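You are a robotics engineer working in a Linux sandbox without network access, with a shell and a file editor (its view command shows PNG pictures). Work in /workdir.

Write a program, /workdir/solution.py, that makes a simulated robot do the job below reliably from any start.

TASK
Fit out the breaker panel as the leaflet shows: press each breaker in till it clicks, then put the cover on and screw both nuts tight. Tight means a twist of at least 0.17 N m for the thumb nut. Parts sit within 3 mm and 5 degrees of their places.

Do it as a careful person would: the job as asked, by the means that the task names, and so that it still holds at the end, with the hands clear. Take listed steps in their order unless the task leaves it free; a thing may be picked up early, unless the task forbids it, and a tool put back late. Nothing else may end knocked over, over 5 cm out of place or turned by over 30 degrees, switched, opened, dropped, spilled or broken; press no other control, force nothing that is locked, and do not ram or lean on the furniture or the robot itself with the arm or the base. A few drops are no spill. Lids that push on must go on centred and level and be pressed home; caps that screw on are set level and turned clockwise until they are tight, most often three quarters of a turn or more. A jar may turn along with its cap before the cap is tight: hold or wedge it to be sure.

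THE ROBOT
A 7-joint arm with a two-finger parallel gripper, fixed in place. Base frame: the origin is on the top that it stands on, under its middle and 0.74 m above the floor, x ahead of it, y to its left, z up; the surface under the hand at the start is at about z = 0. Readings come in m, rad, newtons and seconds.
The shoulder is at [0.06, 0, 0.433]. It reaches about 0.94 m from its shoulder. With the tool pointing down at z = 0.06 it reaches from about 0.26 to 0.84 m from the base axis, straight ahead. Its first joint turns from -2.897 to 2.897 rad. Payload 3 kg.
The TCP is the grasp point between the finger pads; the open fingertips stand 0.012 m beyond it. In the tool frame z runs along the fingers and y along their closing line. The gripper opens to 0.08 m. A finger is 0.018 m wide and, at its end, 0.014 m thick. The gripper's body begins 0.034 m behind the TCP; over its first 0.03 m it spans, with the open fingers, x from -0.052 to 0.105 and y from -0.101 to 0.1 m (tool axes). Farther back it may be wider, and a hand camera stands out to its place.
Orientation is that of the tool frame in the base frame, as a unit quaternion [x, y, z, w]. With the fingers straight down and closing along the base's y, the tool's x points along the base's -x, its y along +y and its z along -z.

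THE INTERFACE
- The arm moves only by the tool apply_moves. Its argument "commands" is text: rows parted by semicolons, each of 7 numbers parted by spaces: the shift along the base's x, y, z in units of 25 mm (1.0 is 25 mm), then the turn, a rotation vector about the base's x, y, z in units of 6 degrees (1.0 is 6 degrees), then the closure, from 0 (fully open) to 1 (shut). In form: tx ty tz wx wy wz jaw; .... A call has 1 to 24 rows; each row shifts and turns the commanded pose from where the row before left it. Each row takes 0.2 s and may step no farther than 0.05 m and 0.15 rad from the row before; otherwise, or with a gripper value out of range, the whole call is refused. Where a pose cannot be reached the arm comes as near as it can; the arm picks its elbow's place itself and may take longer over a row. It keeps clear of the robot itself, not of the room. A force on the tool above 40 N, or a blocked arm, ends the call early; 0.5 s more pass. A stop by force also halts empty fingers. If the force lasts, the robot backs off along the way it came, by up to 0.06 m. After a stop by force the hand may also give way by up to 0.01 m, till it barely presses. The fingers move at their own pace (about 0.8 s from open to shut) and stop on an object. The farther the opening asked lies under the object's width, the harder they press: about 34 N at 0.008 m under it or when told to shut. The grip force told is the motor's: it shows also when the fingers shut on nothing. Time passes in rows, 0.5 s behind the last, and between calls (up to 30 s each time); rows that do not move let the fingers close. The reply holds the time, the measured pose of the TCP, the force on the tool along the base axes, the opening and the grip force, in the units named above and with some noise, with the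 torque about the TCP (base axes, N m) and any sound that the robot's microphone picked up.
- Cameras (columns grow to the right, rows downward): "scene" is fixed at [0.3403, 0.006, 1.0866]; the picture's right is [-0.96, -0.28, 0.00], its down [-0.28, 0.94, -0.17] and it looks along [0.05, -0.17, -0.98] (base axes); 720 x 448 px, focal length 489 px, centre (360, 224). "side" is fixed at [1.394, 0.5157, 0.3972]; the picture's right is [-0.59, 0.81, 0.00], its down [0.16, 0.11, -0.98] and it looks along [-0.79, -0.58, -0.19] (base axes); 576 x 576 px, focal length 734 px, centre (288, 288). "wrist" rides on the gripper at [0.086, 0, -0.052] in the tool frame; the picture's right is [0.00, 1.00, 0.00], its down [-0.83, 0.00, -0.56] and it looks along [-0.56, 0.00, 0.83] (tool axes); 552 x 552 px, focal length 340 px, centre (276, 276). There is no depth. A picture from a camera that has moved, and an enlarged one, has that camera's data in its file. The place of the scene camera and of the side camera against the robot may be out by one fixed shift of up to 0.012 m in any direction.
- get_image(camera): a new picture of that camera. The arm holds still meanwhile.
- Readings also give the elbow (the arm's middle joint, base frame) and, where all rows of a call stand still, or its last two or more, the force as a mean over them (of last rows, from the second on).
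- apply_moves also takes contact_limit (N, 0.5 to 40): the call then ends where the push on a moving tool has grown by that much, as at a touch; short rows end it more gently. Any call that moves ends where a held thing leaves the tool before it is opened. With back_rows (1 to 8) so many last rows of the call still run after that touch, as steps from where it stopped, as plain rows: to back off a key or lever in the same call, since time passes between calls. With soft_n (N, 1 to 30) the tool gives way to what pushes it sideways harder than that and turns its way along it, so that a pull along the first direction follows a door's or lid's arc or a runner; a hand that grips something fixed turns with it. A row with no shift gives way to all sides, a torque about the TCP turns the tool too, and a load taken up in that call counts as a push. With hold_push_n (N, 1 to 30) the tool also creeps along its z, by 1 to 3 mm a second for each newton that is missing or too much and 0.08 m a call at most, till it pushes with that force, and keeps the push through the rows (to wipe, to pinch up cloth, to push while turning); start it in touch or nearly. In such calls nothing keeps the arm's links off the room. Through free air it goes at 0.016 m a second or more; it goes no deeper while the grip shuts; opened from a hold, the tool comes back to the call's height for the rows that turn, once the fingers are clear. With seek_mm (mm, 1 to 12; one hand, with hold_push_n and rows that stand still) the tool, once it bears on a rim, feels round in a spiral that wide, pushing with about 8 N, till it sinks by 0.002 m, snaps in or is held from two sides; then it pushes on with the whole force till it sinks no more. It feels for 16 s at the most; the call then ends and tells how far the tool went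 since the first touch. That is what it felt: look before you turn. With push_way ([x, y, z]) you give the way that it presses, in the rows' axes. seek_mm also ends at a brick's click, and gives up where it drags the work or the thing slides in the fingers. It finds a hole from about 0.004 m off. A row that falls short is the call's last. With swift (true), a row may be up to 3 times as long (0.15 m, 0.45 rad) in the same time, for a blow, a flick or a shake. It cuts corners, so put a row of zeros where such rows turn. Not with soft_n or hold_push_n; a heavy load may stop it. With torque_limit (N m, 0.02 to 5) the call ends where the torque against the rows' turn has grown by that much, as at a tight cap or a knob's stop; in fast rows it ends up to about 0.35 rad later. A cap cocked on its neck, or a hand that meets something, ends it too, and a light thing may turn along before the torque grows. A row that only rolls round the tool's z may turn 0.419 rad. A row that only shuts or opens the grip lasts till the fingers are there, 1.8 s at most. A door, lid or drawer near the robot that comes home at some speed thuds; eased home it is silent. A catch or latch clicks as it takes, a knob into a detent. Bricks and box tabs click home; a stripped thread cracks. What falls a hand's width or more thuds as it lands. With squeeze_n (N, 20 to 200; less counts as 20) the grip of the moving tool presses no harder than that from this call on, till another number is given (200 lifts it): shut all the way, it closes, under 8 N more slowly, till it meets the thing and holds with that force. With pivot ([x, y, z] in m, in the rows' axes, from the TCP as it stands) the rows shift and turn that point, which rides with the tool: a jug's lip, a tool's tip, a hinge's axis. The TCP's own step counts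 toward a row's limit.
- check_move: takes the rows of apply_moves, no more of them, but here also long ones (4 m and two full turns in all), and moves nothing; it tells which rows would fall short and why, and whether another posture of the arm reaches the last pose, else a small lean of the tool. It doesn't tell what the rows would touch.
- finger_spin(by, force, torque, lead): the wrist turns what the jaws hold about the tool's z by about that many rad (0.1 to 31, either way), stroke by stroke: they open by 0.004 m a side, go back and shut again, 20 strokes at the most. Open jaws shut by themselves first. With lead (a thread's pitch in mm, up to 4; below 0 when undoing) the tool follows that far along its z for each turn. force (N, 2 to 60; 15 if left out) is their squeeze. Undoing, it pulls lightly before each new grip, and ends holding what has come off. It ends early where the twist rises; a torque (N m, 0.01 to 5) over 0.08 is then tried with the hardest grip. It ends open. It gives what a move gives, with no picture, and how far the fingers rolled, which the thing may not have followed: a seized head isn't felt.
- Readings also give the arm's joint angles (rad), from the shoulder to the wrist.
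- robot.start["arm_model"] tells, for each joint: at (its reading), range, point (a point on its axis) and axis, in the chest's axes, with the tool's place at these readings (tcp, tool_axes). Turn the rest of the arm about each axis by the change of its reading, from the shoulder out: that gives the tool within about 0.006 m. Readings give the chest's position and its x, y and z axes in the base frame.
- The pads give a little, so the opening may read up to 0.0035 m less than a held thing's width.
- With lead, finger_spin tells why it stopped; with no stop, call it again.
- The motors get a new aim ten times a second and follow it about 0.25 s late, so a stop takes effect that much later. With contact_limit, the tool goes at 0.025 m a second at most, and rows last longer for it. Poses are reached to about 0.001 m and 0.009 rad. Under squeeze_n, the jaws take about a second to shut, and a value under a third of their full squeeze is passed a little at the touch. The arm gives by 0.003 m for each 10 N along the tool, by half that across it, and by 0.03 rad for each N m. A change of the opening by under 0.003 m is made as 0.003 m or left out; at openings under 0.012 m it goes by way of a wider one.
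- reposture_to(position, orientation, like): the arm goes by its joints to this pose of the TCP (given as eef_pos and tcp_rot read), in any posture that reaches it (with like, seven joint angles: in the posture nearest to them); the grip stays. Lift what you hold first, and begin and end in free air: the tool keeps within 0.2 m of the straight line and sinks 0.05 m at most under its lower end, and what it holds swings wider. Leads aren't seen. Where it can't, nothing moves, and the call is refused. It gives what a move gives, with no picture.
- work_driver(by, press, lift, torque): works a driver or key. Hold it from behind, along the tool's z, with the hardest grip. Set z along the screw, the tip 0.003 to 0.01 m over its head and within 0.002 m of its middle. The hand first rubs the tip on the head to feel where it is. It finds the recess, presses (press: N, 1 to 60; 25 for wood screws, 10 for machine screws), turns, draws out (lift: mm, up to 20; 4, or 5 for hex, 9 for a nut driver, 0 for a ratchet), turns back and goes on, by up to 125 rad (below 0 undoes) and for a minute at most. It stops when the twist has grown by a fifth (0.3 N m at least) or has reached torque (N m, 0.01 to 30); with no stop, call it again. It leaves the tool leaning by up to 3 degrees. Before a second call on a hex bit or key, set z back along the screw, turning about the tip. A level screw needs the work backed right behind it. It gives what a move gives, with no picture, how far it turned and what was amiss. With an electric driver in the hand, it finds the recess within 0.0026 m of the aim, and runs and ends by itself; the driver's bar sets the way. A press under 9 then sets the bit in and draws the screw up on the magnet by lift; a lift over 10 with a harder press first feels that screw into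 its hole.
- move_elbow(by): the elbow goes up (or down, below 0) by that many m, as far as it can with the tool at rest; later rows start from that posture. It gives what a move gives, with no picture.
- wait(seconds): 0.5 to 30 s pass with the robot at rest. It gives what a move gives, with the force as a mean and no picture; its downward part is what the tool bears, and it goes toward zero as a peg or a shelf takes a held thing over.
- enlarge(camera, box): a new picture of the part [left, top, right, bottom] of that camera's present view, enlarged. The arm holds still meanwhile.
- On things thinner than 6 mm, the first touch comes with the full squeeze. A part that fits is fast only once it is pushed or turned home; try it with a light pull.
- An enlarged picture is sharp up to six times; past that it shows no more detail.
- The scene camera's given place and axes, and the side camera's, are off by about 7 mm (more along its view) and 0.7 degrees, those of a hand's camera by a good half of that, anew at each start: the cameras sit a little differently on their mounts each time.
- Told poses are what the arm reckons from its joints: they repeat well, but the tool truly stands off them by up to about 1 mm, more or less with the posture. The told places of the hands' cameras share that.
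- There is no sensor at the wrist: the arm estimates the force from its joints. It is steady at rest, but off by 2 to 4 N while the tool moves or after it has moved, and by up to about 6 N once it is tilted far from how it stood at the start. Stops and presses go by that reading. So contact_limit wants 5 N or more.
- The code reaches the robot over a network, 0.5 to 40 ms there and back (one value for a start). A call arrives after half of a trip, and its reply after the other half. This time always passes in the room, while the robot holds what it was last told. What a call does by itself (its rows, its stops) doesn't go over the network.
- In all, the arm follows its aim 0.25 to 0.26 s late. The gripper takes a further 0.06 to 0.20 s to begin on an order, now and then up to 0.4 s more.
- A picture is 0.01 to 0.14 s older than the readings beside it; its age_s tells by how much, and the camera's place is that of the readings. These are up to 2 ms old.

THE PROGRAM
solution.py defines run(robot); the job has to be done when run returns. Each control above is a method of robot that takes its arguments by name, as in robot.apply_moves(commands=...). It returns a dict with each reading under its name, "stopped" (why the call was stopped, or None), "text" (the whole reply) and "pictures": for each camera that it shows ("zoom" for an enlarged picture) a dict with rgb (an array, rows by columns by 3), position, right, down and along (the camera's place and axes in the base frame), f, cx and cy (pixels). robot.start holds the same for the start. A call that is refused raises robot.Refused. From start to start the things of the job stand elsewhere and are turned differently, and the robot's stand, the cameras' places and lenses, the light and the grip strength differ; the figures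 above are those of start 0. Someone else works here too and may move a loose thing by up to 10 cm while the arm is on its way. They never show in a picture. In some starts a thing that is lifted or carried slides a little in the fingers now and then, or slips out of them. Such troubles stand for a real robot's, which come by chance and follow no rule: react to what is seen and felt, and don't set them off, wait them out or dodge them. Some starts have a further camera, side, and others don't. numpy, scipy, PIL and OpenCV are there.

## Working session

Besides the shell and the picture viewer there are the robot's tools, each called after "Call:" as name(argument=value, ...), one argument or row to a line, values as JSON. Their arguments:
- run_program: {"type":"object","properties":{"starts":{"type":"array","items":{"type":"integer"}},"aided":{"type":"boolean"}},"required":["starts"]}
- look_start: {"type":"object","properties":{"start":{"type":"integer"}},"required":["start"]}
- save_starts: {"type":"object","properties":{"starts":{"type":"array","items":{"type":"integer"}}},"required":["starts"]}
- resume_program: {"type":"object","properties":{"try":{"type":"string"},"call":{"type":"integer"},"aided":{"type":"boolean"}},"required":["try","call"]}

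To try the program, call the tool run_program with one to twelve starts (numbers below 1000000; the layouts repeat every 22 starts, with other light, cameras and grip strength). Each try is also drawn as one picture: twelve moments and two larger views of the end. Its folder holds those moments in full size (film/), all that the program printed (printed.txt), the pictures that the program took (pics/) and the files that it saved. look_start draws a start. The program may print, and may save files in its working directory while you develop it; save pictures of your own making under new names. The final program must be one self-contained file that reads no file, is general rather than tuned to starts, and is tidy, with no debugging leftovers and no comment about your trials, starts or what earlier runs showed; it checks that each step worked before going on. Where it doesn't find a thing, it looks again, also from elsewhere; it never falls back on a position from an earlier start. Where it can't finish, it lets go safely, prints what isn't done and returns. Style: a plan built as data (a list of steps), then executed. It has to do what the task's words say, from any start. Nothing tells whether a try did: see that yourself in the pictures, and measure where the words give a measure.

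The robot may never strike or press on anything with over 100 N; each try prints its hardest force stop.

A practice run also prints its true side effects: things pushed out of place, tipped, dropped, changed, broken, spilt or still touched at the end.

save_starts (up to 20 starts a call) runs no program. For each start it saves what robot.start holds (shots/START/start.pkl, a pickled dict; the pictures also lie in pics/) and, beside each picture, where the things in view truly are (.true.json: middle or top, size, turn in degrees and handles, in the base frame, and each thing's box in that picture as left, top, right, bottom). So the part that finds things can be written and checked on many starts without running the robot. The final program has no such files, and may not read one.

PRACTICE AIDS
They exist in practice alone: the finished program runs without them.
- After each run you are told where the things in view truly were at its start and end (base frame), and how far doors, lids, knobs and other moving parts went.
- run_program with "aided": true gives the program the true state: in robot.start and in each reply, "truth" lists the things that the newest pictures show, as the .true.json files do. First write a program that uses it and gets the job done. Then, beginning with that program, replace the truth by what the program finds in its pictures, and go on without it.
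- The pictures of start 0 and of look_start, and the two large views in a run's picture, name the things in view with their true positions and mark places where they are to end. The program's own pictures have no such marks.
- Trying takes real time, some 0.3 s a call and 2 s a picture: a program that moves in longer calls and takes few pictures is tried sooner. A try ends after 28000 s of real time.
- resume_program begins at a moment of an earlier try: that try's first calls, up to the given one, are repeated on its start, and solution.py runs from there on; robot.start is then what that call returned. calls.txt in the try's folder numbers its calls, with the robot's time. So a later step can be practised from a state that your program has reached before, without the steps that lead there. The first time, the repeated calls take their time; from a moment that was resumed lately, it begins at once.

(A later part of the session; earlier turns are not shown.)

```bash
cd /workdir && cat src/j_bench.py src/k_survey.py
```

```text
# ---------------------------------------------------------------- what is known of the table

@dataclass(eq=False)
class Part:
    kind: str
    pose: np.ndarray
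    quality: float = 0.0       # of the sighting that gave the pose
    seen: int = 0              # the number of the last picture that showed it
    doubts: int = 0            # pictures since then that should have shown it
    fitted: bool = False
    astray: bool = False       # it does not lie flat on the table, so one picture does not tell its pose
    rechecked: bool = False    # it was sought afresh just now, and found where it was believed to be

    @property
    def shape(self):
        return SHAPES[self.kind]

    @property
    def middle(self):
        return carry(self.pose, self.shape.middle)


class Bench:
    """The panel, the leaflet and the parts, as they were last seen."""

    def __init__(self):
        self.panel = np.eye(4)
        self.sighted = self.panel        # the panel as the wrist camera sees it from the arm's present posture
        self.leaflet = None
        self.cover_rest = []             # the block under the cover, once the cover is off it
        self.bumps = []                  # where something unseen was felt
        self.misses = []                 # poses of the tool at which a grip has just failed
        self.parts = []
        self.pictures = 0
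        self.edges = None                # of the table, as the equations of lines

    @property
    def level(self):
        return self.panel[2, 3]

    def loose(self, kind):
        return [part for part in self.parts if part.kind == kind and not part.fitted]

    def part_in(self, seat):
        return next((part for part in self.parts if near(part.pose, self.panel @ seat, 10 * MM, np.pi)), None)

    def intruders(self):
        """The loose parts that lie in the panel or on it."""
        return [part for part in self.parts if not part.fitted
                and (np.abs(carry(inverse(self.panel), part.middle)[:2]) < PANEL.hull[4][1, :2]).all()]

    def missing(self):
        return [kind for kind, count in KIT.items() if sum(part.kind == kind for part in self.parts) < count]

    def surroundings(self):
        """The leaflet, the wall behind it, and the ends of the table, where other work stands."""
        if self.leaflet is None:
            leaflet, hull = self.panel @ shift(y=0.11) @ LEAFLET_LEAN, [box(-400, 400, -4, 307, -150, 4)]
        else:
            leaflet, hull = self.leaflet, LEAFLET.hull
        wall = carry(inverse(self.panel) @ leaflet, (0, 0.303, 0))[1] / MM + 20
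        return [(leaflet, hull), (self.panel, [box(-1500, 1500, wall, 900, 0, 1000), box(390, 1500, -150, 900, 0, 56),
                                               box(560, 1500, -150, 900, 0, 280), box(-1500, -500, -100, 900, 0, 60)])]

    def obstacles(self, *without, table=True):
        parts = [(part.pose, part.shape.hull) for part in self.parts if part not in without]
        return Obstacles([(np.eye(4), FIXTURES[0 if table else 1:]), (self.panel, PANEL.hull),
                          *self.surroundings(), *self.cover_rest, *self.bumps, *parts])

    def blinds(self, *without):
        """What may hide things from a camera."""
        things = [(np.eye(4), FIXTURES[2:]), (self.panel, PANEL.solids[:5])]
        things += [] if self.leaflet is None else [(self.leaflet, LEAFLET.solids)]
        return things + [(part.pose, part.shape.solids) for part in self.parts if part not in without]

    def on_table(self, point, slack=0.0):
        """Whether a point lies where the kit's parts can be: before the wall and short of the other work."""
        x, y, _ = carry(inverse(self.panel), point)
        return -0.48 < x < 0.34 + slack and -0.48 < y < 0.3

    def depth(self, points):
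        """How far inside the table's edges points lie."""
        return -(points[..., :2] @ self.edges[:, :2].T + self.edges[:, 2]).max(-1)

    def trace_table(self, views):
        """Find the table's edges: its top reaches as far as it looks the way it does round the panel and the parts."""
        ticks = np.arange(-0.6, 0.5, 0.01)
        points = carry(self.panel, [(x, y, 0) for x in ticks for y in ticks])
        known = np.array([np.zeros(3), *carry(self.panel, corners(PANEL.hull[4])), *(part.middle for part in self.parts)])
        self.edges = ConvexHull(known[:, :2]).equations
        among = self.depth(points) > 0
        seen = np.array([view.shows(points, self.blinds()) for view in views])
        tints = np.array([view.read(view.tint, view.project(points)) for view in views])
        alike = seen & (np.abs(tints - np.median(tints[seen & among], 0)) < (0.55, 0.3, 0.15)).all(2)
        mask = (among | (2 * alike.sum(0) > seen.sum(0))).reshape(len(ticks), -1).astype(np.uint8)
        labels = cv2.connectedComponents(cv2.morphologyEx(mask, cv2.MORPH_OPEN, np.ones((5, 5), np.uint8)))[1].ravel()
        top = points[np.isin(labels, labels[among & (labels > 0)])]
        self.edges = ConvexHull(np.r_[known, top][:, :2]).equations

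    def may_lie(self, kind, pose):
        """Whether a part at this pose on the table would stay out of the panel."""
        return Obstacles([(self.panel, PANEL.hull[:5])]).clearance(pose, SHAPES[kind].hull)[0] > -6 * MM

    def take_in(self, view, enlarge, kinds):
        """Bring these kinds of part up to date from a wrist picture; enlarge(point, size) gives a closer view."""
        self.pictures += 1
        for kind in kinds:
            if kind == "cover":
                self.follow_cover(view)
                continue
            for blob in blobs(view, kind):
                self.follow_blob(view, kind, blob, enlarge)
            for part in self.loose(kind):
                if part.seen < self.pictures:
                    self.follow_edges(view, part)
        self.weed_out()

    def weed_out(self):
        """Forget the less certain of two parts in one place, and those that the kit has too few of."""
        kept = []
        for part in sorted(self.parts, key=lambda part: (not part.fitted, part.doubts, -part.seen, -part.quality)):
            double = any(np.linalg.norm(part.middle - other.middle) < 12 * MM and "cover" not in (part.kind, other.kind)
                         for other in kept)
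            if part.fitted or not double and sum(other.kind == part.kind for other in kept) < KIT[part.kind]:
                kept.append(part)
        self.parts = kept

    def follow_edges(self, view, part):
        """Confirm, doubt or forget a part that its colour did not show."""
        blinds, sharpness = self.blinds(part), view.scale(part.middle)
        (suits,), (share,), _ = likeness(view, part.kind, part.pose[None], blinds, (9 * MM * sharpness) ** 2)
        if share < 0.6 or sharpness < 700 or unit(view.eye - part.middle)[2] < 0.25:
            return
        found = fit([view], part.shape, part.pose, leeway(5 * MM, 0.1 if part.kind in POLES else 1e-3, 1 * MM), blinds)
        if suits < 0.3:
            self.parts.remove(part)
        elif suits < 0.6 or found.support < (0.45 if part.astray else 0.6):
            part.doubts += 1
        elif sharpness > 1300:
            part.pose, part.seen, part.doubts = found.pose, self.pictures, 0

    def owner(self, view, kind, pixel):
        """The known part of this kind whose colour should show at the pixel."""
        points, _, coloured = skin(kind)
        misses = {part: np.linalg.norm(view.project(carry(part.pose, points[coloured])) - pixel, axis=1).min()
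                  / view.scale(part.middle) for part in self.parts if part.kind == kind}
        return min((part for part in misses if misses[part] < 10 * MM), key=misses.get, default=None)

    def follow_blob(self, view, kind, blob, enlarge):
        part = self.owner(view, kind, blob[0])
        blinds = self.blinds(part)
        spot = view.on_level(blob[0], 0.06 if kind in POLES else 0.009)
        if part.fitted if part else not (self.on_table(spot) and view.shows(spot[None], blinds)[0]):
            return
        merit, pose = refine(view, kind, blob[1], part.pose, blinds) if part else (0.0, None)
        if merit < 0.6 and not (part and part.astray):
            merit, pose = best_of([(merit + 0.05, pose), explain(view, kind, blob, self.level, blinds)])
        if merit < 0.3:
            return
        middle = carry(pose, SHAPES[kind].middle)
        sharpness = view.scale(middle)
        known = part and near(part.pose, pose, 5 * MM, 8 * DEG)
        if not known and (part and part.astray or not self.may_lie(kind, pose)):
            return
        if not known and sharpness < 2000:
            close = enlarge(middle, 0.16 if kind in POLES else 0.08)
            sharpness = close.scale(middle)
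            points, _, coloured = skin(kind)
            expected = close.project(carry(pose, points[coloured].mean(0)))
            blob = min(blobs(close, kind), key=lambda each: np.linalg.norm(each[0] - expected) / each[1] ** 0.5, default=None)
            if blob is None:
                return
            merit, pose = refine(close, kind, blob[1], pose, blinds)
            if merit < 0.7:
                merit, pose = best_of([(merit, pose), explain(close, kind, blob, self.level, blinds)])
        if not known and merit < 0.5:
            return
        if part is None:
            part = Part(kind, pose)
            self.parts.append(part)
        quality = merit * min(sharpness, 2000) / 2000
        if not known or quality > 0.7 * part.quality:
            part.pose, part.quality = pose, quality
        part.seen, part.doubts = self.pictures, 0

    def strays(self, view, kind):
        """The blobs of this kind's colour that belong to no known part, nor to the leaflet."""
        alike = [other for other in KIT if view.colours[other] is view.colours[kind]]
        leaflet = [] if self.leaflet is None else [(self.leaflet, LEAFLET.solids)]
        return [blob for blob in blobs(view, kind) for spot in [view.on_level(blob[0], self.level + 0.03)]
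                if self.on_table(spot, 0.15 * (kind == "cover")) and view.shows(spot[None], leaflet)[0]
                and not any(self.owner(view, other, blob[0]) for other in alike)]

    def make_out(self, views, kind):
        """Add the part of this kind that these views, taken from several sides, show in any pose; gives it or None."""
        sights = [Sight(view, blob) for view in views for blob in self.strays(view, kind)]
        groups = [group for group in groupings(sights) if -5 * MM < crossing(group)[0][2] - self.level < 0.16]
        dbg('   groups', len(sights), [(len(group), crossing(group)[0].round(3)) for group in groups])
        merit, pose = best_of(tumbled(views, group, kind, self.blinds()) for group in groups[:4])
        if merit < 0.42:
            return None
        flat_down = any(pose[2, :3] @ rest[2, :3] > 0.9995 and abs(pose[2, 3] - self.level - rest[2, 3]) < 2 * MM
                        for rest in rests(kind)[:None if kind in POLES else 1])
        self.parts.append(Part(kind, pose, 1.0, self.pictures, astray=not flat_down))
        dbg('   made out', kind, merit, flat_down, self.parts[-1].middle, np.degrees(np.arccos(min(1, pose[2, 2]))))
        return self.parts[-1]

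    def follow_cover(self, view):
        part = next((part for part in self.parts if part.kind == "cover"), None)
        blinds = self.blinds(part)
        if part and (part.fitted or view.shows(carry(part.pose, COVER.edges).mean(1), blinds).mean() < 0.5):
            return
        found = search([view], COVER, part.pose, leeway(0.01, 0.05, 3 * MM, 1 * DEG), blinds, (4,)) if part else Fit(np.eye(4))
        around = carry(self.panel, (0.25, 0, 0))
        if found.support < 0.75 and view.shows(around[None])[0] and not (part and part.astray):
            found = best_fit([found, find_cover(view, around, blinds)])
        if found.support > 0.6 and found.points > 150:
            if part is None:
                part = Part("cover", found.pose)
                self.parts.append(part)
            if found.support > min(0.8, part.quality) or not near(found.pose, part.pose, 20 * MM, 10 * DEG):
                part.pose, part.quality = found.pose, found.support
            part.seen = self.pictures


# ---------------------------------------------------------------- getting to know the table

STEEP, SLANT = (17, 34), (-15, -5)      # leans of the hand, in degrees, for a look from above and from the side


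def go_and_look(hand, bench, target, distance, pitches=STEEP, unlike=()):
    """A wrist picture of a point from about that far and from another side than some earlier views, or None."""
    aim = CAMERA[:3, :3] @ unit((0, -0.12, 1))
    tools = np.array([turn(Z, yaw * DEG) @ DOWN @ turn(Y, pitch * DEG) for yaw in range(0, 360, 30) for pitch in pitches])
    ways = tools[:, :3, :3] @ aim
    eyes = target - distance * ways
    tools[:, :3, 3] = eyes - tools[:, :3, :3] @ CAMERA[:3, 3]
    obstacles = bench.obstacles()
    joints, strain = hand.arm.postures(tools, obstacles, ROOM)
    cost = strain + 0.3 * np.abs(joints - hand.joints).sum(1) + np.where(hand.clearance(joints, obstacles) > ROOM, 0, np.inf)
    for view in unlike:
        cost += 12 * ramp(-np.linalg.norm(ways - unit(target - view.eye), axis=1), -0.6, 0)
    for k, eye in enumerate(eyes):
        cost[k] += 6 * any(hidden(carry(inverse(pose), [target]), carry(inverse(pose), eye), solids)[0]
                           for pose, solids in bench.blinds()[:3])
    if not np.isfinite(cost.min()):
        return None
    hand.travel(joints[cost.argmin()], obstacles)
    return hand.look()


def lookout(hand, bearing):
    """The posture with the hand drawn in and raised, towards a bearing."""
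    tool = shift(*hand.arm.points[0][:2]) @ turn(Z, bearing) @ shift(0.33, 0, 0.42) @ DOWN
    return hand.arm.solve(tool, np.r_[bearing, hand.joints[1:6], 0])[0][0]


def locate_panel(hand):
    """The panel's rough pose, from the fixed cameras or else from the wrist, with the arm at several bearings."""
    found = find_panel(View(hand.robot.start["pictures"]["scene"]))
    fixtures, first = Obstacles([(np.eye(4), FIXTURES)]), hand.joints[0]
    hand.travel(lookout(hand, first), fixtures)
    for bearing in sorted(np.arange(-135, 46, 45) * DEG, key=lambda angle: abs(angle - first)):
        if found.support > 0.68:
            break
        hand.travel(lookout(hand, bearing), fixtures)
        scene = View(hand.robot.get_image(camera="scene")["pictures"]["scene"])
        found = best_fit([found, find_panel(scene), find_panel(hand.look())])
    if found.support < 0.55:
        raise Trouble("the panel was not found")
    return levelled(found.pose)


def spin_over_panel(hand, bench):
    """Pictures from above the panel, with only the last joint turned between them."""
    obstacles = bench.obstacles()
    tools = [bench.panel @ shift(0, -0.015, 0.22) @ turn(Z, yaw) @ DOWN for yaw in np.arange(4) * np.pi / 2]
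    joints, strain = hand.arm.postures(tools, obstacles)
    if not np.isfinite(strain.min()):
        raise Trouble("the panel is out of reach")
    views = []
    for spin in np.linspace(hand.arm.high[6] - 0.4, hand.arm.low[6] + 0.4, 4):
        hand.travel(np.r_[joints[strain.argmin(), :6], spin], obstacles)
        views.append(hand.look())
    return views


def meet_panel(hand, bench):
    """Find the panel with the wrist camera and calibrate that on it; gives the pictures."""
    for distance in (0.4, 0.33, 0.46):
        view = go_and_look(hand, bench, bench.panel[:3, 3], distance)
        found = find_panel(view) if view else Fit(bench.panel)
        dbg('far look', found.support, mm(inverse(bench.panel) @ found.pose))
        if found.support > 0.6:
            bench.panel = levelled(found.pose)
            views = [view, *spin_over_panel(hand, bench)]
            mount, panel, agreeing = calibrate(views, bench.panel)
            if agreeing >= 3:
                hand.mount, bench.panel = mount, panel
                return views
    raise Trouble("the pictures of the panel disagree")


def observe(hand, bench, view, sought=None):
    """Bring the bench up to date from a wrist picture, but for a kind of part that is being sought."""
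    bench.take_in(view, lambda point, size: hand.zoom(view, point, size), [kind for kind in KIT if kind != sought])


def survey(hand, bench):
    """Find the panel, calibrate the wrist camera on it, and find the leaflet and the loose parts."""
    bench.panel = locate_panel(hand)
    views = meet_panel(hand, bench)
    hand.cast = colour_cast(views, bench.panel)
    for x, y in ((0, 0.13), (0.25, -0.02), (0.02, -0.2), (-0.24, -0.15), (-0.22, 0.08)):
        view = go_and_look(hand, bench, carry(bench.panel, (x, y, 0)), 0.36)
        if view:
            views.append(view)
            if bench.leaflet is None:
                found = find_leaflet(views, bench.panel)
                bench.leaflet = found.pose if found.support > 0.5 else None
            observe(hand, bench, view)
    hand.mount, bench.panel, agreeing = calibrate(views, bench.panel)
    dbg('calibrated', agreeing, mm(hand.mount), mm(bench.panel))
    take_stock(hand, bench)
    bench.trace_table(views)
    dbg('missing', bench.missing())


def study(hand, bench, kind, place):
    """Look at a place from several sides for a part that lies there anyhow; gives the part or None."""
    views = []
    for distance, pitches in ((0.23, (5, *STEEP)), (0.28, SLANT)):
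        for _ in range(3):
            view = go_and_look(hand, bench, place, 0.32 if kind == "cover" else distance, pitches, views)
            if view:
                views.append(hand.zoom(view, place, 0.11) if kind == "nut" else view)
        part = bench.make_out(views, kind)
        if part:
            return part
    return None


def hunt(hand, bench, kind, around):
    """Look the table over, beginning at a point, for one more part of this kind; gives the part or None."""
    around = np.r_[around[:2], bench.level + 0.03]
    spots = carry(bench.panel, [(x, y, 0) for x in (-0.36, -0.18, 0, 0.2) for y in (-0.33, -0.16, 0, 0.14)])
    spots = sorted(spots, key=lambda spot: np.linalg.norm(spot - around))
    views, tried = [], []
    for pitches, spot in [(STEEP, around), *[(SLANT, around)] * 2, *product((STEEP, SLANT), spots)]:
        view = go_and_look(hand, bench, spot, 0.32, pitches, views[-2:] if pitches is SLANT else ())
        if view is None:
            continue
        views.append(view)
        observe(hand, bench, view, kind)
        places = [view.on_level(pixel, around[2]) for pixel, _ in bench.strays(view, kind)]
        for place in sorted(places, key=lambda place: np.linalg.norm(place - around))[:3]:
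            if all(np.linalg.norm(place - other) > 0.03 for other in tried):
                tried.append(place)
                part = study(hand, bench, kind, place)
                if part:
                    return part
    return None


def take_stock(hand, bench):
    """Hunt for the parts of the kit that are not known to be anywhere."""
    for kind in KIT:
        while kind in bench.missing() and hunt(hand, bench, kind, carry(bench.panel, (-0.1, -0.1, 0))):
            pass


def look_again(hand, bench, part):
    """Forget a part and find it afresh."""
    if part in bench.parts:
        bench.parts.remove(part)
    found = hunt(hand, bench, part.kind, part.middle) if part.kind in bench.missing() else None
    if found:
        found.rechecked = near(found.pose, part.pose, 4 * MM, np.pi if part.kind == "nut" else 4 * DEG)
    return found
```

```bash
cd /workdir && cat src/l_plan.py; sed -n 1,200p src/e_arm.py
```

```text
# ---------------------------------------------------------------- choosing grips and places

LIFT = 50 * MM


@dataclass
class Hold:
    """A grip on a part at some pose, with the posture that reaches it."""
    grip: Grip
    pose: np.ndarray
    cost: float
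    joints: np.ndarray = None
    roll: float = 0.0      # of the closing line against the part

    @property
    def tool(self):
        return self.pose @ self.grip.pose @ turn(X, self.roll) if self.roll else self.pose @ self.grip.pose


@dataclass
class Manner:
    """How freely the fingers go round a part."""
    play: float
    margin: float
    fine: bool = False
    rolls: tuple = (0.0,)


EASY = Manner(14 * MM, 2.5 * MM)
MANNERS = [EASY, Manner(11 * MM, 2 * MM, True), Manner(7 * MM, 0.8 * MM, True),
           Manner(14 * MM, 1.5 * MM, True, (-10 * DEG, -5 * DEG, 5 * DEG, 10 * DEG))]


def one_for_each_direction(holds):
    best = {}
    for hold in sorted(holds, key=lambda hold: hold.cost):
        best.setdefault((hold.grip.width, hold.roll, *hold.grip.pose[:3, 1:3].round(2).flat), hold)
    return list(best.values())


def fitting_grips(kind):
    """The grips in which a part goes into its place."""
    if kind == "cover":
        holds = [Hold(grip, np.eye(4), grip.cost + 4 * (1 + grip.pose[2, 2])) for grip in grips(kind) if grip.pose[2, 2] < -0.8]
        return [replace(hold.grip, cost=hold.cost) for along in np.array([0, -7.5, 7.5, -12.5, 12.5]) * MM
                for hold in one_for_each_direction(hold for hold in holds if abs(hold.tool[0, 3] - along) < MM)]
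    if kind == "nut":
        return [grip for grip in grips(kind) if grip.pose[2, 2] < -0.999]
    return [Grip(shift(z=SHOULDER_Z + TIP + 2.5 * MM) @ turn(Z, yaw) @ DOWN, 44 * MM, cost)
            for yaw, cost in ((np.pi, 0), (0, 0.5))]


def standing_grips(choice, rest):
    """Those of the grips in which a part can be set down in this way of lying."""
    return [grip for grip in choice if rest[2, :3] @ grip.pose[:3, 2] < -0.3 and lowest(rest @ grip.pose, grip.hand)[0] > 2.5 * MM]


@cache
def turning_grips(kind, way, fine=False):
    return standing_grips(grips(kind, fine), rests(kind)[way])


def righting_grips(kind, way):
    """The best grips that take a part from this way of lying and can stand it upright, or a nut more nearly so."""
    rest, best = rests(kind)[way], {}
    choice = standing_grips(turning_grips(kind, 0 if kind in POLES else way), rest)
    for grip in sorted(choice, key=lambda grip: grip.cost + 2 * grip.pose[2, 2]):
        if grip.width < 70 * MM and rest[2, :3] @ grip.pose[:3, 2] < -0.6:
            best.setdefault(tuple(np.sign(grip.pose[:3, 1].round(1))), grip)
    return list(best.values())


def lowest(tools, solids):
    points = np.concatenate([corners(solid) for solid in solids])
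    tools = np.reshape(tools, (-1, 4, 4))
    return (tools[:, 2, :3] @ points.T).min(1) + tools[:, 2, 3]


def with_room(holds, obstacles, level, margin=EASY.margin):
    """The holds that leave the hand clear, there and on its ways in and out, dearer the tighter they are."""
    clear = []
    for opening in {(hold.grip.width, hold.grip.play) for hold in holds}:
        group = [hold for hold in holds if (hold.grip.width, hold.grip.play) == opening]
        hand, tools = group[0].grip.hand, np.array([hold.tool for hold in group])
        height = lowest(tools, hand) - level
        room = np.where((height > 2.2 * MM) & (tools[:, 2, 2] < -0.3), FAR, 0)
        for before, after, spare in ((np.eye(4), np.eye(4), 0), (np.eye(4), shift(z=-HOVER), 2 * margin),
                                     (np.eye(4), shift(z=-HOVER / 3), 0), (shift(z=LIFT), np.eye(4), margin)):
            some = room > margin
            room[some] = np.minimum(room[some], obstacles.clearance(before @ tools[some] @ after, hand) - spare)
        clear += [replace(hold, cost=hold.cost + 2 * ramp(-gap, -12 * MM, 0) ** 2 + 0.5 * ramp(-low, -5 * MM, -2 * MM))
                  for hold, gap, low in zip(group, room, height) if gap > margin]
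    return sorted(clear, key=lambda hold: hold.cost)


def in_reach(arm, holds, obstacles):
    """The holds that the arm reaches, with their postures, dearer the more awkward those are."""
    if not holds:
        return []
    tools = np.array([hold.tool for hold in holds])
    joints, strain = arm.postures(tools, obstacles, onward=(tools @ shift(z=-HOVER), shift(z=LIFT) @ tools))
    return sorted((replace(hold, cost=hold.cost + extra, joints=posture)
                   for hold, posture, extra in zip(holds, joints, strain) if np.isfinite(extra)), key=lambda hold: hold.cost)


def holds_on(arm, bench, part, choice, manner):
    """How the part can be taken where it lies: the best hold for each direction of the hand."""
    holds = [Hold(replace(grip, play=manner.play), part.pose, grip.cost + 10 * abs(roll), roll=roll)
             for grip in choice for roll in manner.rolls
             if part.pose[2, :3] @ grip.pose[:3, 2] < -0.55 and not (roll and grip.width + manner.play > FULL_GAP)]
    spare = arm.spare_reach(np.reshape([hold.tool for hold in holds], (-1, 4, 4)))
    holds = [replace(hold, cost=hold.cost + 2 * ramp(-reach, -20 * MM, 0)) for hold, reach in zip(holds, spare) if reach > 2.5 * MM]
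    holds = with_room(holds, bench.obstacles(part, table=False), bench.level, manner.margin)
    holds = [hold for hold in holds if not any(near(hold.tool, miss, 5 * MM, 8 * DEG) for miss in bench.misses)]
    return in_reach(arm, one_for_each_direction(holds), bench.obstacles(part))


def grips_for_seat(arm, bench, kind, seat):
    """The fitting grips in which the arm reaches this seat, dearer the more awkward they are there."""
    if kind == "nut":
        return fitting_grips(kind)
    obstacles = bench.obstacles(*bench.loose(kind))
    holds = [Hold(grip, bench.panel @ seat, grip.cost) for grip in fitting_grips(kind)]
    holds = [hold for hold in holds if obstacles.clearance(hold.tool, hold.grip.hand)[0] > 1.5 * MM]
    return [replace(hold.grip, cost=hold.cost) for hold in in_reach(arm, holds, obstacles)]


def free_spots(arm, bench, part, shun=None):
    """Roomy places well inside the table, apart from each other, that the arm reaches with ease."""
    grid = carry(bench.panel, [(x, y, 0.012) for x in np.arange(-0.36, 0.2, 0.015) for y in np.arange(-0.36, 0.2, 0.015)])
    grid = grid[bench.depth(grid) > 0.07]
    obstacles = bench.obstacles(part, table=False)
    room = np.minimum(*(obstacles.distances(grid + rise * Z).min(1) for rise in (0, 0.04)))
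    radius = np.linalg.norm(grid[:, :2] - arm.points[0][:2], axis=1)
    cost = 40 * np.maximum(0.14 - room, 0) + 10 * np.maximum(np.abs(radius - 0.5) - 0.08, 0)
    cost += np.linalg.norm(grid - part.middle, axis=1) + 25 * np.maximum(BRINK - bench.depth(grid), 0)
    cost[room < (0.04 if part.kind == "nut" else 0.062)] = np.inf
    if shun is not None:
        cost[np.linalg.norm(grid - shun, axis=1) < 0.17] = np.inf
    spots = []
    while len(spots) < 8 and np.isfinite(cost.min()):
        spots.append((shift(*grid[cost.argmin(), :2], bench.level), cost.min()))
        cost[np.linalg.norm(grid - grid[cost.argmin()], axis=1) < 0.05] = np.inf
    return spots


def best_set_down(arm, bench, part, picks, rest, onward, shun=None):
    """The best pair of holds that puts the part down in that rest where one of the onward grips can take it."""
    things, obstacles = bench.obstacles(part, table=False), bench.obstacles(part)
    picks = [pick for pick in picks if standing_grips([pick.grip], rest)][:6]
    if not picks or not onward:
        return None
    poses = [(spot @ turn(Z, yaw * DEG) @ rest, cost) for spot, cost in free_spots(arm, bench, part, shun) for yaw in range(0, 360, 20)]
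    takes = with_room([Hold(grip, pose, cost + grip.cost) for pose, cost in poses for grip in onward], things, bench.level)
    takes = list({id(hold.pose): hold for hold in reversed(in_reach(arm, takes[:160], obstacles))}.values())
    pick_of = {id(pick.grip): pick for pick in picks}
    puts = with_room([Hold(pick.grip, take.pose, pick.cost + take.cost + 0.5 * apart(pick.pose, take.pose)[1])
                      for pick in picks for take in takes], things, bench.level)
    for first in range(0, min(len(puts), 450), 150):
        reached = in_reach(arm, puts[first:first + 150], obstacles)
        if reached:
            put = min(reached, key=lambda put: put.cost + 0.15 * np.abs(put.joints - pick_of[id(put.grip)].joints).sum())
            return pick_of[id(put.grip)], put
    return None


def plan_shift(arm, bench, part, onward, manner, upright, shun=None):
    """A pick and a set-down, either upright for one of the onward grips or lying where it can be stood up; or None."""
    ways = rests(part.kind)
    lying = sorted(range(1, len(ways)), key=lambda way: -ways[way][2, :3] @ part.pose[2, :3])[:3]
    if part.kind == "nut":
        lying = [way for way in range(1, len(ways) - 1) if ways[way][2, 2] > part.pose[2, 2] + 0.3] + [len(ways) - 1]
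    for way in [0] if upright else lying:
        picks = holds_on(arm, bench, part, turning_grips(part.kind, way, manner.fine), manner)
        after = righting_grips(part.kind, way) if way else onward
        if picks and way and part.kind in POLES:
            after = [grip for grip in after
                     if best_set_down(arm, bench, part, [replace(picks[0], grip=grip)], ways[0], onward, shun)]
        plan = best_set_down(arm, bench, part, picks, ways[way], after, shun)
        if plan:
            return plan
    return None


def clear_away(arm, bench, others):
    """One of these parts, each given with a place to be shunned, with its hold and its set-down; or None."""
    for manner, (other, place), upright in product(MANNERS, others, (True, False)):
        plan = other.kind != "cover" and plan_shift(arm, bench, other, fitting_grips(other.kind), manner, upright, place)
        if plan:
            return other, *plan
    return None


def free_slides(bench, part):
    """The level shifts by which a part can be slid without meeting anything or nearing the table's edge."""
    slides = np.array([[shift(length * np.cos(angle), length * np.sin(angle)) for length in np.arange(0, 85, 6) * MM]
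                       for angle in np.arange(16) * np.pi / 8])
    room = bench.obstacles(part, table=False).clearance(shift(z=10 * MM) @ slides @ part.pose, part.shape.hull).reshape(16, -1)
    inside = bench.depth(slides[..., :3, 3] + part.middle)
    free = np.minimum.accumulate((room > min(room[0, 0] - MM, MM)) & (inside > min(inside[0, 0] - MM, 0.06)), axis=1)
    return slides[:, 2::2][free[:, 2::2]]


def plan_drag(arm, bench, part, manner):
    """A hold of the shut fingertips on a lying part, and the shift that brings it to where it can be taken; or None."""
    things, obstacles, body = bench.obstacles(part, table=False), bench.obstacles(part), part.shape.hull[0]
    axis = np.abs(part.pose[2, :3]).argmax()
    if abs(part.pose[2, axis]) < 0.9 or part.kind == "cover" or part.kind in POLES and part.pose[2, 2] > 0.9:
        return None
    top = carry(part.pose, body.mean(0)) + (body[1, axis] - body[0, axis]) / 2 / abs(part.pose[2, axis]) * Z
    tips = [Grip(inverse(part.pose) @ flat(*top[:2], yaw * DEG, top[2] + TIP) @ DOWN @ turn(Y, lean * DEG), 0, abs(lean) / 20, 0)
            for yaw in range(0, 360, 15) for lean in (0, -15, 15)]
    touches = in_reach(arm, with_room([Hold(tip, part.pose, tip.cost) for tip in tips], things, bench.level), obstacles)
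    choice = {id(grip): replace(grip, play=manner.play) for way in range(len(rests(part.kind)))
              for grip in turning_grips(part.kind, way, manner.fine) if part.pose[2, :3] @ grip.pose[:3, 2] < -0.8}
    ends = with_room([Hold(grip, slide @ part.pose, grip.cost + 10 * np.linalg.norm(slide[:3, 3]))
                      for slide in free_slides(bench, part) for grip in choice.values()], things, bench.level, manner.margin)
    for end, touch in product(in_reach(arm, ends[:200], obstacles), touches):
        track = [between(part.pose, end.pose, share) @ touch.grip.pose for share in (0.25, 0.5, 0.75, 1)]
        if things.clearance(track, touch.grip.hand).min() > EASY.margin:
            return touch, end.pose @ inverse(part.pose)
    return None


def next_move(arm, bench, parts, choice):
    """The part to take next and its hold; with a set-down, if it has to be shifted or is a neighbour in the way."""
    for manner in MANNERS:
        for part in parts:
            holds = holds_on(arm, bench, part, choice, manner)
            if holds:
                return part, holds[0], None
        for upright, part in product((True, False), parts):
            plan = part.kind != "cover" and plan_shift(arm, bench, part, choice, manner, upright)
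            if plan:
                return part, *plan
    pairs = [(np.linalg.norm(other.middle - part.middle), other, part.middle) for part in parts for other in bench.parts
             if other not in parts and not other.fitted]
    return clear_away(arm, bench, [pair[1:] for pair in sorted(pairs, key=lambda pair: pair[0]) if pair[0] < 0.15])


# ---------------------------------------------------------------- clearances and the arm's geometry

FAR = 40 * MM            # clearances are not told apart beyond this
FULL_GAP = 80 * MM
TIP = 12 * MM            # the fingertips beyond the TCP
CAMERA = shift(0.0864, 0, -0.052) @ turn(Y, -34.22 * DEG) @ turn(Z, np.pi / 2)
DOWN = turn(Y, np.pi)    # fingers straight down, the camera on the base's -x side
PALM = [box(-21, 21, -102, 102, -70, -35), box(-25, 25, -104, 106, -135, -70), box(-46, 46, -46, 46, -170, -100),
        box(-45, 45, -92, 0, -150, -105), box(-53, -29, -18, 18, -84, -45), box(74, 108, -16, 16, -86, -48),
        box(25, 80, -10, 10, -102, -72)]
FIXTURES = [box(-1500, 1500, -1500, 1500, -100, 0), box(-1500, 1500, -1500, 1500, 930, 1000),     # table, cameras
            box(-210, 152, -122, 236, 0, 103), box(-100, 138, -100, 100, 100, 245),                # pedestal, foot
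            box(-15, 135, -75, 75, 245, 500), box(-205, -125, 155, 235, 100, 1000)]                # column, pole


def fingers(gap, widest=None):
    """The two fingers at this gap, or all that they sweep between it and the widest."""
    inner, outer = gap / MM / 2, (widest or gap) / MM / 2
    return [box(-half, half, *sorted((side * (inner + near_side), side * (outer + far_side))), z0, z1)
            for side in (-1, 1) for half, near_side, far_side, z0, z1 in
            ((9, 0, 14.5, -7, 9), (6.5, 0, 14.5, 9, TIP / MM), (10.5, 8, 26, -35, -7))]


def spread(solids):
    """Boxes as poses of their middles and half sizes."""
    solids = np.asarray(solids)
    poses = np.tile(np.eye(4), (len(solids), 1, 1))
    poses[:, :3, 3] = solids.mean(1)
    return poses, (solids[:, 1] - solids[:, 0]) / 2


class Obstacles:
    """Boxes in the room, given as (pose, boxes)."""

    def __init__(self, things):
        self.poses = np.concatenate([pose @ spread(solids)[0] for pose, solids in things])
        self.half = np.concatenate([spread(solids)[1] for _, solids in things])

    def distances(self, points):
        local = np.einsum("nki,kij->nkj", points[:, None] - self.poses[:, :3, 3], self.poses[:, :3, :3])
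        return np.linalg.norm(np.maximum(np.abs(local) - self.half, 0), axis=2)

    def clearance(self, poses, solids, grip=np.eye(4)):
        """For each pose, how far at least the boxes that ride on it stay from the obstacles."""
        poses = np.reshape(poses, (-1, 4, 4))
        if len(poses) > 400:
            return np.concatenate([self.clearance(poses[k:k + 400], solids, grip) for k in range(0, len(poses), 400)])
        own, half = spread(solids)
        riding = (poses[:, None] @ (grip @ own)).reshape(-1, 4, 4)
        half = np.tile(half, (len(poses), 1))
        mine, theirs = np.nonzero(self.distances(riding[:, :3, 3]) < np.linalg.norm(half, axis=1)[:, None] + FAR)
        a, b, back = half[mine], self.half[theirs], riding[mine, :3, :3].transpose(0, 2, 1)
        axes = back @ self.poses[theirs, :3, :3]
        gone = np.einsum("nij,nj->ni", back, self.poses[theirs, :3, 3] - riding[mine, :3, 3])
        size = np.abs(axes)
        gaps = [np.abs(gone) - a - np.einsum("nij,nj->ni", size, b),
                np.abs(np.einsum("nij,ni->nj", axes, gone)) - b - np.einsum("nij,ni->nj", size, a)]
        for i, j, k in ((0, 1, 2), (1, 2, 0), (2, 0, 1)):
            reach = (a[:, [j]] * size[:, k] + a[:, [k]] * size[:, j]
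                     + np.roll(b, -1, 1) * np.roll(size[:, i], -2, 1) + np.roll(b, -2, 1) * np.roll(size[:, i], -1, 1))
            gap = np.abs(gone[:, [k]] * axes[:, j] - gone[:, [j]] * axes[:, k]) - reach
            length = np.sqrt(np.maximum(1 - axes[:, i] ** 2, 1e-9))
            gaps.append(np.where(length > 0.01, gap / length, -1))
        result = np.full(len(poses), FAR)
        np.minimum.at(result, mine // len(own), np.hstack(gaps).max(1))
        return result


class Arm:
    """Forward and inverse kinematics, for many postures at a time."""

    def __init__(self, start):
        model = start["arm_model"]
        chest = frame(start["chest position"], np.transpose(start["chest axes"]))
        self.rest = np.array(model["at"])
        self.low, self.high = np.transpose(model["range"]) + [[0.1], [-0.1]]
        self.low[3] = 0.62      # short of the outstretched elbow
        self.points = carry(chest, model["point"])
        self.axes = np.array([unit(chest[:3, :3] @ axis) for axis in model["axis"]])
        self.tool = chest @ frame(model["tcp"], Rotation.from_matrix(np.transpose(model["tool_axes"])).as_matrix())
        elbow, wrist, flange = self.points[[3, 4, 6]]
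        hinge, forearm, side, spindle = self.axes[3:]
        head = flange + (wrist - flange) @ spindle * spindle
        balls = [(3, elbow + k * hinge, 0.07) for k in (-0.05, 0.05)]
        balls += [(4, wrist - k * forearm, 0.065) for k in (0.36, 0.29, 0.22)]
        balls += [(4, wrist - k * forearm + 0.07 * side, 0.058) for k in (0.15, 0.08, 0)]
        balls += [(5, wrist, 0.06), (5, (wrist + head) / 2, 0.058)]
        balls += [(5, head + k * spindle, 0.052) for k in (-0.04, 0.03)]
        self.ball_links, self.ball_centres, self.ball_radii = map(np.array, zip(*balls))

    def links(self, joints):
        changes = np.reshape(joints, (-1, 7)) - self.rest
        turns = Rotation.from_rotvec((changes[..., None] * self.axes).reshape(-1, 3)).as_matrix().reshape(-1, 7, 3, 3)
        links = np.tile(np.eye(4), (len(changes), 7, 1, 1))
        links[..., :3, :3] = turns
        links[..., :3, 3] = self.points - np.einsum("nkij,kj->nki", turns, self.points)
        for k in range(1, 7):
            links[:, k] = links[:, k - 1] @ links[:, k]
        return links

    def tools(self, joints):
        return self.links(joints)[:, 6] @ self.tool

    def clearance(self, joints, obstacles):
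        links = self.links(joints)[:, self.ball_links]
        centres = np.einsum("nkij,kj->nki", links[..., :3, :3], self.ball_centres) + links[..., :3, 3]
        gaps = obstacles.distances(centres.reshape(-1, 3)).min(1).reshape(len(links), -1) - self.ball_radii
        return gaps.min(1)

    def spare_reach(self, tools):
        """How much farther the wrist could be from the shoulder, at these poses of the tool."""
        shoulder, elbow, wrist = self.points[[1, 3, 4]]
        lever = carry(inverse(self.tool), wrist)
        x, y, z = np.einsum("nji,nj->in", tools[:, :3, :3], shoulder - tools[:, :3, 3])
        needed = np.hypot(np.hypot(x, y) - np.hypot(*lever[:2]), z - lever[2])
        return np.linalg.norm(elbow - shoulder) + np.linalg.norm(wrist - elbow) - needed

    def strain(self, joints):
        """How awkward postures are: near a stop, or with the elbow swung out."""
        room = np.minimum(joints - self.low, self.high - joints)
        return (np.maximum(1 - room / 0.35, 0) ** 2).sum(-1) + 0.6 * joints[..., 2] ** 2

    def solve(self, goals, seeds, steps=60, relax=1.0):
        """Postures for the goals, and whether each is reached; relax draws them to easy ones."""
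        joints = np.array(seeds, float).reshape(-1, 7)
        goals = np.reshape(goals, (-1, 4, 4))
        for step in range(steps + 1):
            links = self.links(joints)
            tools = links[:, 6] @ self.tool
            swing = rotation_vector(goals[:, :3, :3] @ tools[:, :3, :3].transpose(0, 2, 1))
            error = np.hstack([goals[:, :3, 3] - tools[:, :3, 3], 0.25 * swing])
            if step == steps:
                return joints, np.linalg.norm(error, axis=1) < 0.5 * MM
            axes = np.einsum("nkij,kj->nki", links[..., :3, :3], self.axes)
            points = np.einsum("nkij,kj->nki", links[..., :3, :3], self.points) + links[..., :3, 3]
            slopes = np.dstack([np.cross(axes, tools[:, None, :3, 3] - points), 0.25 * axes])
            wish = 0.3 * (np.maximum(self.low + 0.35 - joints, 0) - np.maximum(joints - self.high + 0.35, 0))
            wish[:, 2] -= 0.1 * joints[:, 2]
            wish *= relax * (step < steps - 12)
            free = np.ones_like(joints)
            for _ in range(2):
                moving = slopes * free[..., None]
                rest = error - np.einsum("nki,nk->ni", moving, wish)
                square = moving.transpose(0, 2, 1) @ moving + 1e-4 * np.eye(6)
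                change = free * wish + (moving @ np.linalg.solve(square, rest[..., None]))[..., 0]
                free *= ~((joints <= self.low) & (change < 0) | (joints >= self.high) & (change > 0))
            change /= np.maximum(np.abs(change).max(1, keepdims=True) / 0.35, 1)
            joints = np.clip(joints + change, self.low, self.high)

    def postures(self, goals, obstacles, room=15 * MM, onward=()):
        """The easiest clear posture for each goal and its strain, which is infinite where there is none.

        Each of the onward lists holds poses that must lie a small move of the joints away.
        """
        goals = np.reshape(goals, (-1, 4, 4))
        seeds = np.array([(-0.2 * roll, 0.3, 0, 2.2, roll, bend, spin) for spin in (-2.3, 0.7)
                          for roll, bend in ((0, 0.4), (-1.4, 0.9), (1.4, 0.9), (-2.6, 0.3), (2.6, 0.3))])
        count, seeds = len(seeds), np.tile(seeds, (len(goals), 1, 1))
        wrists = goals[:, :3, 3] - 0.2 * goals[:, :3, 2] - self.points[0]
        seeds[..., 0] += np.arctan2(wrists[:, 1], wrists[:, 0])[:, None]
        joints, reached = self.solve(np.repeat(goals, count, 0), seeds, 50)
        strain = np.where(reached & (self.clearance(joints, obstacles) > room), self.strain(joints), np.inf)
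        for poses in onward:
            some = np.flatnonzero(np.isfinite(strain))
            if len(some):
                ends, reached = self.solve(np.asarray(poses)[some // count], joints[some], 14, 0)
                change = np.abs(ends - joints[some]).max(1)
                reached &= (change < 0.8) & (self.clearance(ends, obstacles) > room)
                strain[some] += np.where(reached, 3 * np.maximum(change - 0.3, 0), np.inf)
        strain = strain.reshape(-1, count)
        return joints.reshape(-1, count, 7)[np.arange(len(goals)), strain.argmin(1)], strain.min(1)
```

```bash
cd /workdir && grep -l "pop" runs/*/log.txt | head; grep -n -B12 -A6 "pop" runs/041_start33/log.txt | cut -c1-260 | head -60; echo; grep -n -B6 -A3 "pop" runs/033_start21/log.txt | cut -c1-240 | head -40; cat dev/rec.py
```

```text
runs/017_start14/log.txt
runs/033_start21/log.txt
runs/041_start33/log.txt
96-[ 446.7] pick green w 0.044 lean 0.023 cost 0.376 play 0.014 roll 0.0 at [0.0117 0.4619 0.0368] 
97-[ 453.6]   hover v 65 True 0.792 [ 0.12  0.04  0.08  0.    0.04 -0.04]
98-[ 460.1]   shut 0.043 44.2 [ 1.2 -1.   0.7] [ 0.28  0.45 -0.28  0.09  0.06 -0.51]
99-[ 462.2]   in hand v 66 0.89 324 [ 0.03  0.14 -0.41  0.   -0.11  0.09] gap 0.043 [ 0.5 -1.  -0.8]
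100-[ 476.7]   in hand v 67 0.789 324 [-0.09 -0.    0.12  0.    0.   -0.03] gap 0.043 [ 0.5  0.6 -0.4]
101-[ 476.7]   panel 0.988 474 [ 0.1  -0.28 -0.16 -0.   -0.    0.04]
102-[ 482.6]   in hand v 68 0.769 324 [-0.01 -0.01 -0.01  0.01  0.08 -0.03] gap 0.043 [0.1 0.7 2. ]
103-[ 482.6]   panel 0.952 459 [ 0.32 -0.17  0.25 -0.01 -0.03 -0.01]
104-[ 485.1]    [apply_moves t=486.7] stopped in row 6: the force on the tool changed by as much as was asked; the commanded pose now lies on the row's line, as far along as the tool got STOPPED [0.1, -0.5, 2.3]
105-[ 487.8]   touch 1.104 [ 0.1 -0.4  2.2]
106-[ 490.6]    [apply_moves t=491.4] heard: snap  [-3.1, -2.7, 26.9]
107-[ 491.4]   pressed True 0.004 [-3.1 -2.7 26.9]
108:[ 491.4]    [apply_moves t=492.4] heard: pop  [0.8, -1.4, -0.4]
109-[ 497.4] after green v 69 0.885 255 [ 0.1  -0.59  1.15  0.09  0.04 -0.5 ] exact 0.884 [ 0.01 -0.47  0.8   0.17 -0.06 -0.35]
110-[ 497.4] grips for seat [np.float64(0.71), np.float64(0.75)] 2
111-[ 497.4] pick yellow w 0.052 lean 45.24 cost 1.524 play 0.014 roll 0.0 at [0.1205 0.3073 0.0244] 
112-[ 511.6]   hover v 70 True 0.807 [ 0.88 -1.35 -0.72  0.26  0.01  0.19]
113-[ 518.1]   shut 0.052 43.8 [0.7 1.1 0.2] [ 0.05  0.83 -1.03  0.21  0.24 -0.12]
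114-[ 520.3]   in hand v 71 0.918 371 [-0.1   0.05  0.75 -0.2  -0.2   0.23] gap 0.052 [ 1.1  1.2 -2. ]

140-[ 771.6]     tumbled 0.837 [0.54, 0.52, 0.33, 0.31, 0.24, 0.22, 0.21, 0.2] 0.708 753
141-[ 771.6]    made out yellow 0.538 False [0.4904 0.0736 0.0509] 0.005
142-[ 771.6] pick yellow w 0.044 lean 0.005 cost 0.305 play 0.014 roll 0.0 at [0.4904 0.0736 0.0509] astray
143-[ 788.4]   hover v 106 True 1.0 [0. 0. 0. 0. 0. 0.]
144-[ 795.8]   shut 0.044 41.9 [-3.6 -0.6  2.2] [ 0.48 -0.34  0.72 -0.27 -0.24 -0.34]
145-[ 795.8]   lift [0.   0.   0.09]
146:[ 795.8]    [apply_moves t=799.0] heard: pop  [-0.6, -1.2, -4.2]
147-[ 799.0]   in hand v 107 0.65 375 [-0.84 -0.19 -0.7   0.14  0.22  0.5 ] gap 0.044 [-0.6 -1.2 -4.2]
148-[ 802.0]   in hand v 108 0.674 375 [ 0.16 -0.07 -0.15 -0.1  -0.26  0.15] gap 0.044 [-0.4 -0.3 -4.9]
149-[ 802.0]   panel 0.935 497 [-0.48  0.1  -0.16 -0.    0.   -0.04]
import pickle, time
np.set_printoptions(precision=4,suppress=True,linewidth=200)
_view=Hand.view
_count=[0]
def _rec_view(self,picture):
    v=_view(self,picture)
    _count[0]+=1; v.number=_count[0]
    pickle.dump(dict(picture=dict(picture),pose=self.pose,gap=self.gap,bias=self.bias,mount=self.mount,cast=self.cast,joints=self.joints,truth=getattr(self,'_truth',None),load=self.load and (self.load.pose,self.load.part.kind,self.load.taken.grip.width),bench=getattr(self,'_bench',None) and (self._bench.panel,self._bench.leaflet,[(p.kind,p.pose,p.fitted) for p in self._bench.parts])),open('v%03d.pkl'%_count[0],'wb'))
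    return v
Hand.view=_rec_view
class _Spy:
    def __init__(s,robot,hand): s._r=robot; s._h=hand
    def __getattr__(s,n):
        a=getattr(s._r,n)
        if n in('start','Refused'): return a
        def f(**k):
            r=a(**k)
            if 'truth' in r and n in('get_image','enlarge'): s._h._truth=r['truth']
            t=r.get('text','')
            extra=[l for l in t.split('\n') if not l.startswith(('time:','eef_pos','tcp_rot','ft_force','moment','finger_gap','gripper_force','joint angles','elbow','chest','joints allow','mean force','stops so far')) and l.strip()]
            if n not in('get_image','enlarge','check_move') and (extra or r.get('stopped')): print('   [%s t=%.1f]'%(n,r.get('time',0)),' | '.join(extra),'STOPPED' if r.get('stopped') else '',r.get('ft_force'))
            return r
        return f
_init=Hand.__init__
def _rec_init(self,robot):
    _init(self,robot); self.robot=_Spy(robot,self); globals()['HAND']=self
Hand.__init__=_rec_init
_binit=Bench.__init__
def _rec_binit(self):
    _binit(self)
    if 'HAND' in globals(): HAND._bench=self
Bench.__init__=_rec_binit
_print=print
def print(*a,**k):
    with open('log.txt','a') as f: _print('[%6.1f]'%(HAND.reply['time'] if 'HAND' in globals() else 0),*a,file=f)
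    if a and isinstance(a[0],str) and a[0].startswith(('Not done','Done','!','Trouble')): _print(*a)
def mm(p): return (np.r_[p[:3,3]*1000,rotation_vector(p[:3,:3])/DEG]).round(2)
def dbg(*a): print(*[round(float(x),3) if isinstance(x,(float,np.floating)) else x for x in a])
```

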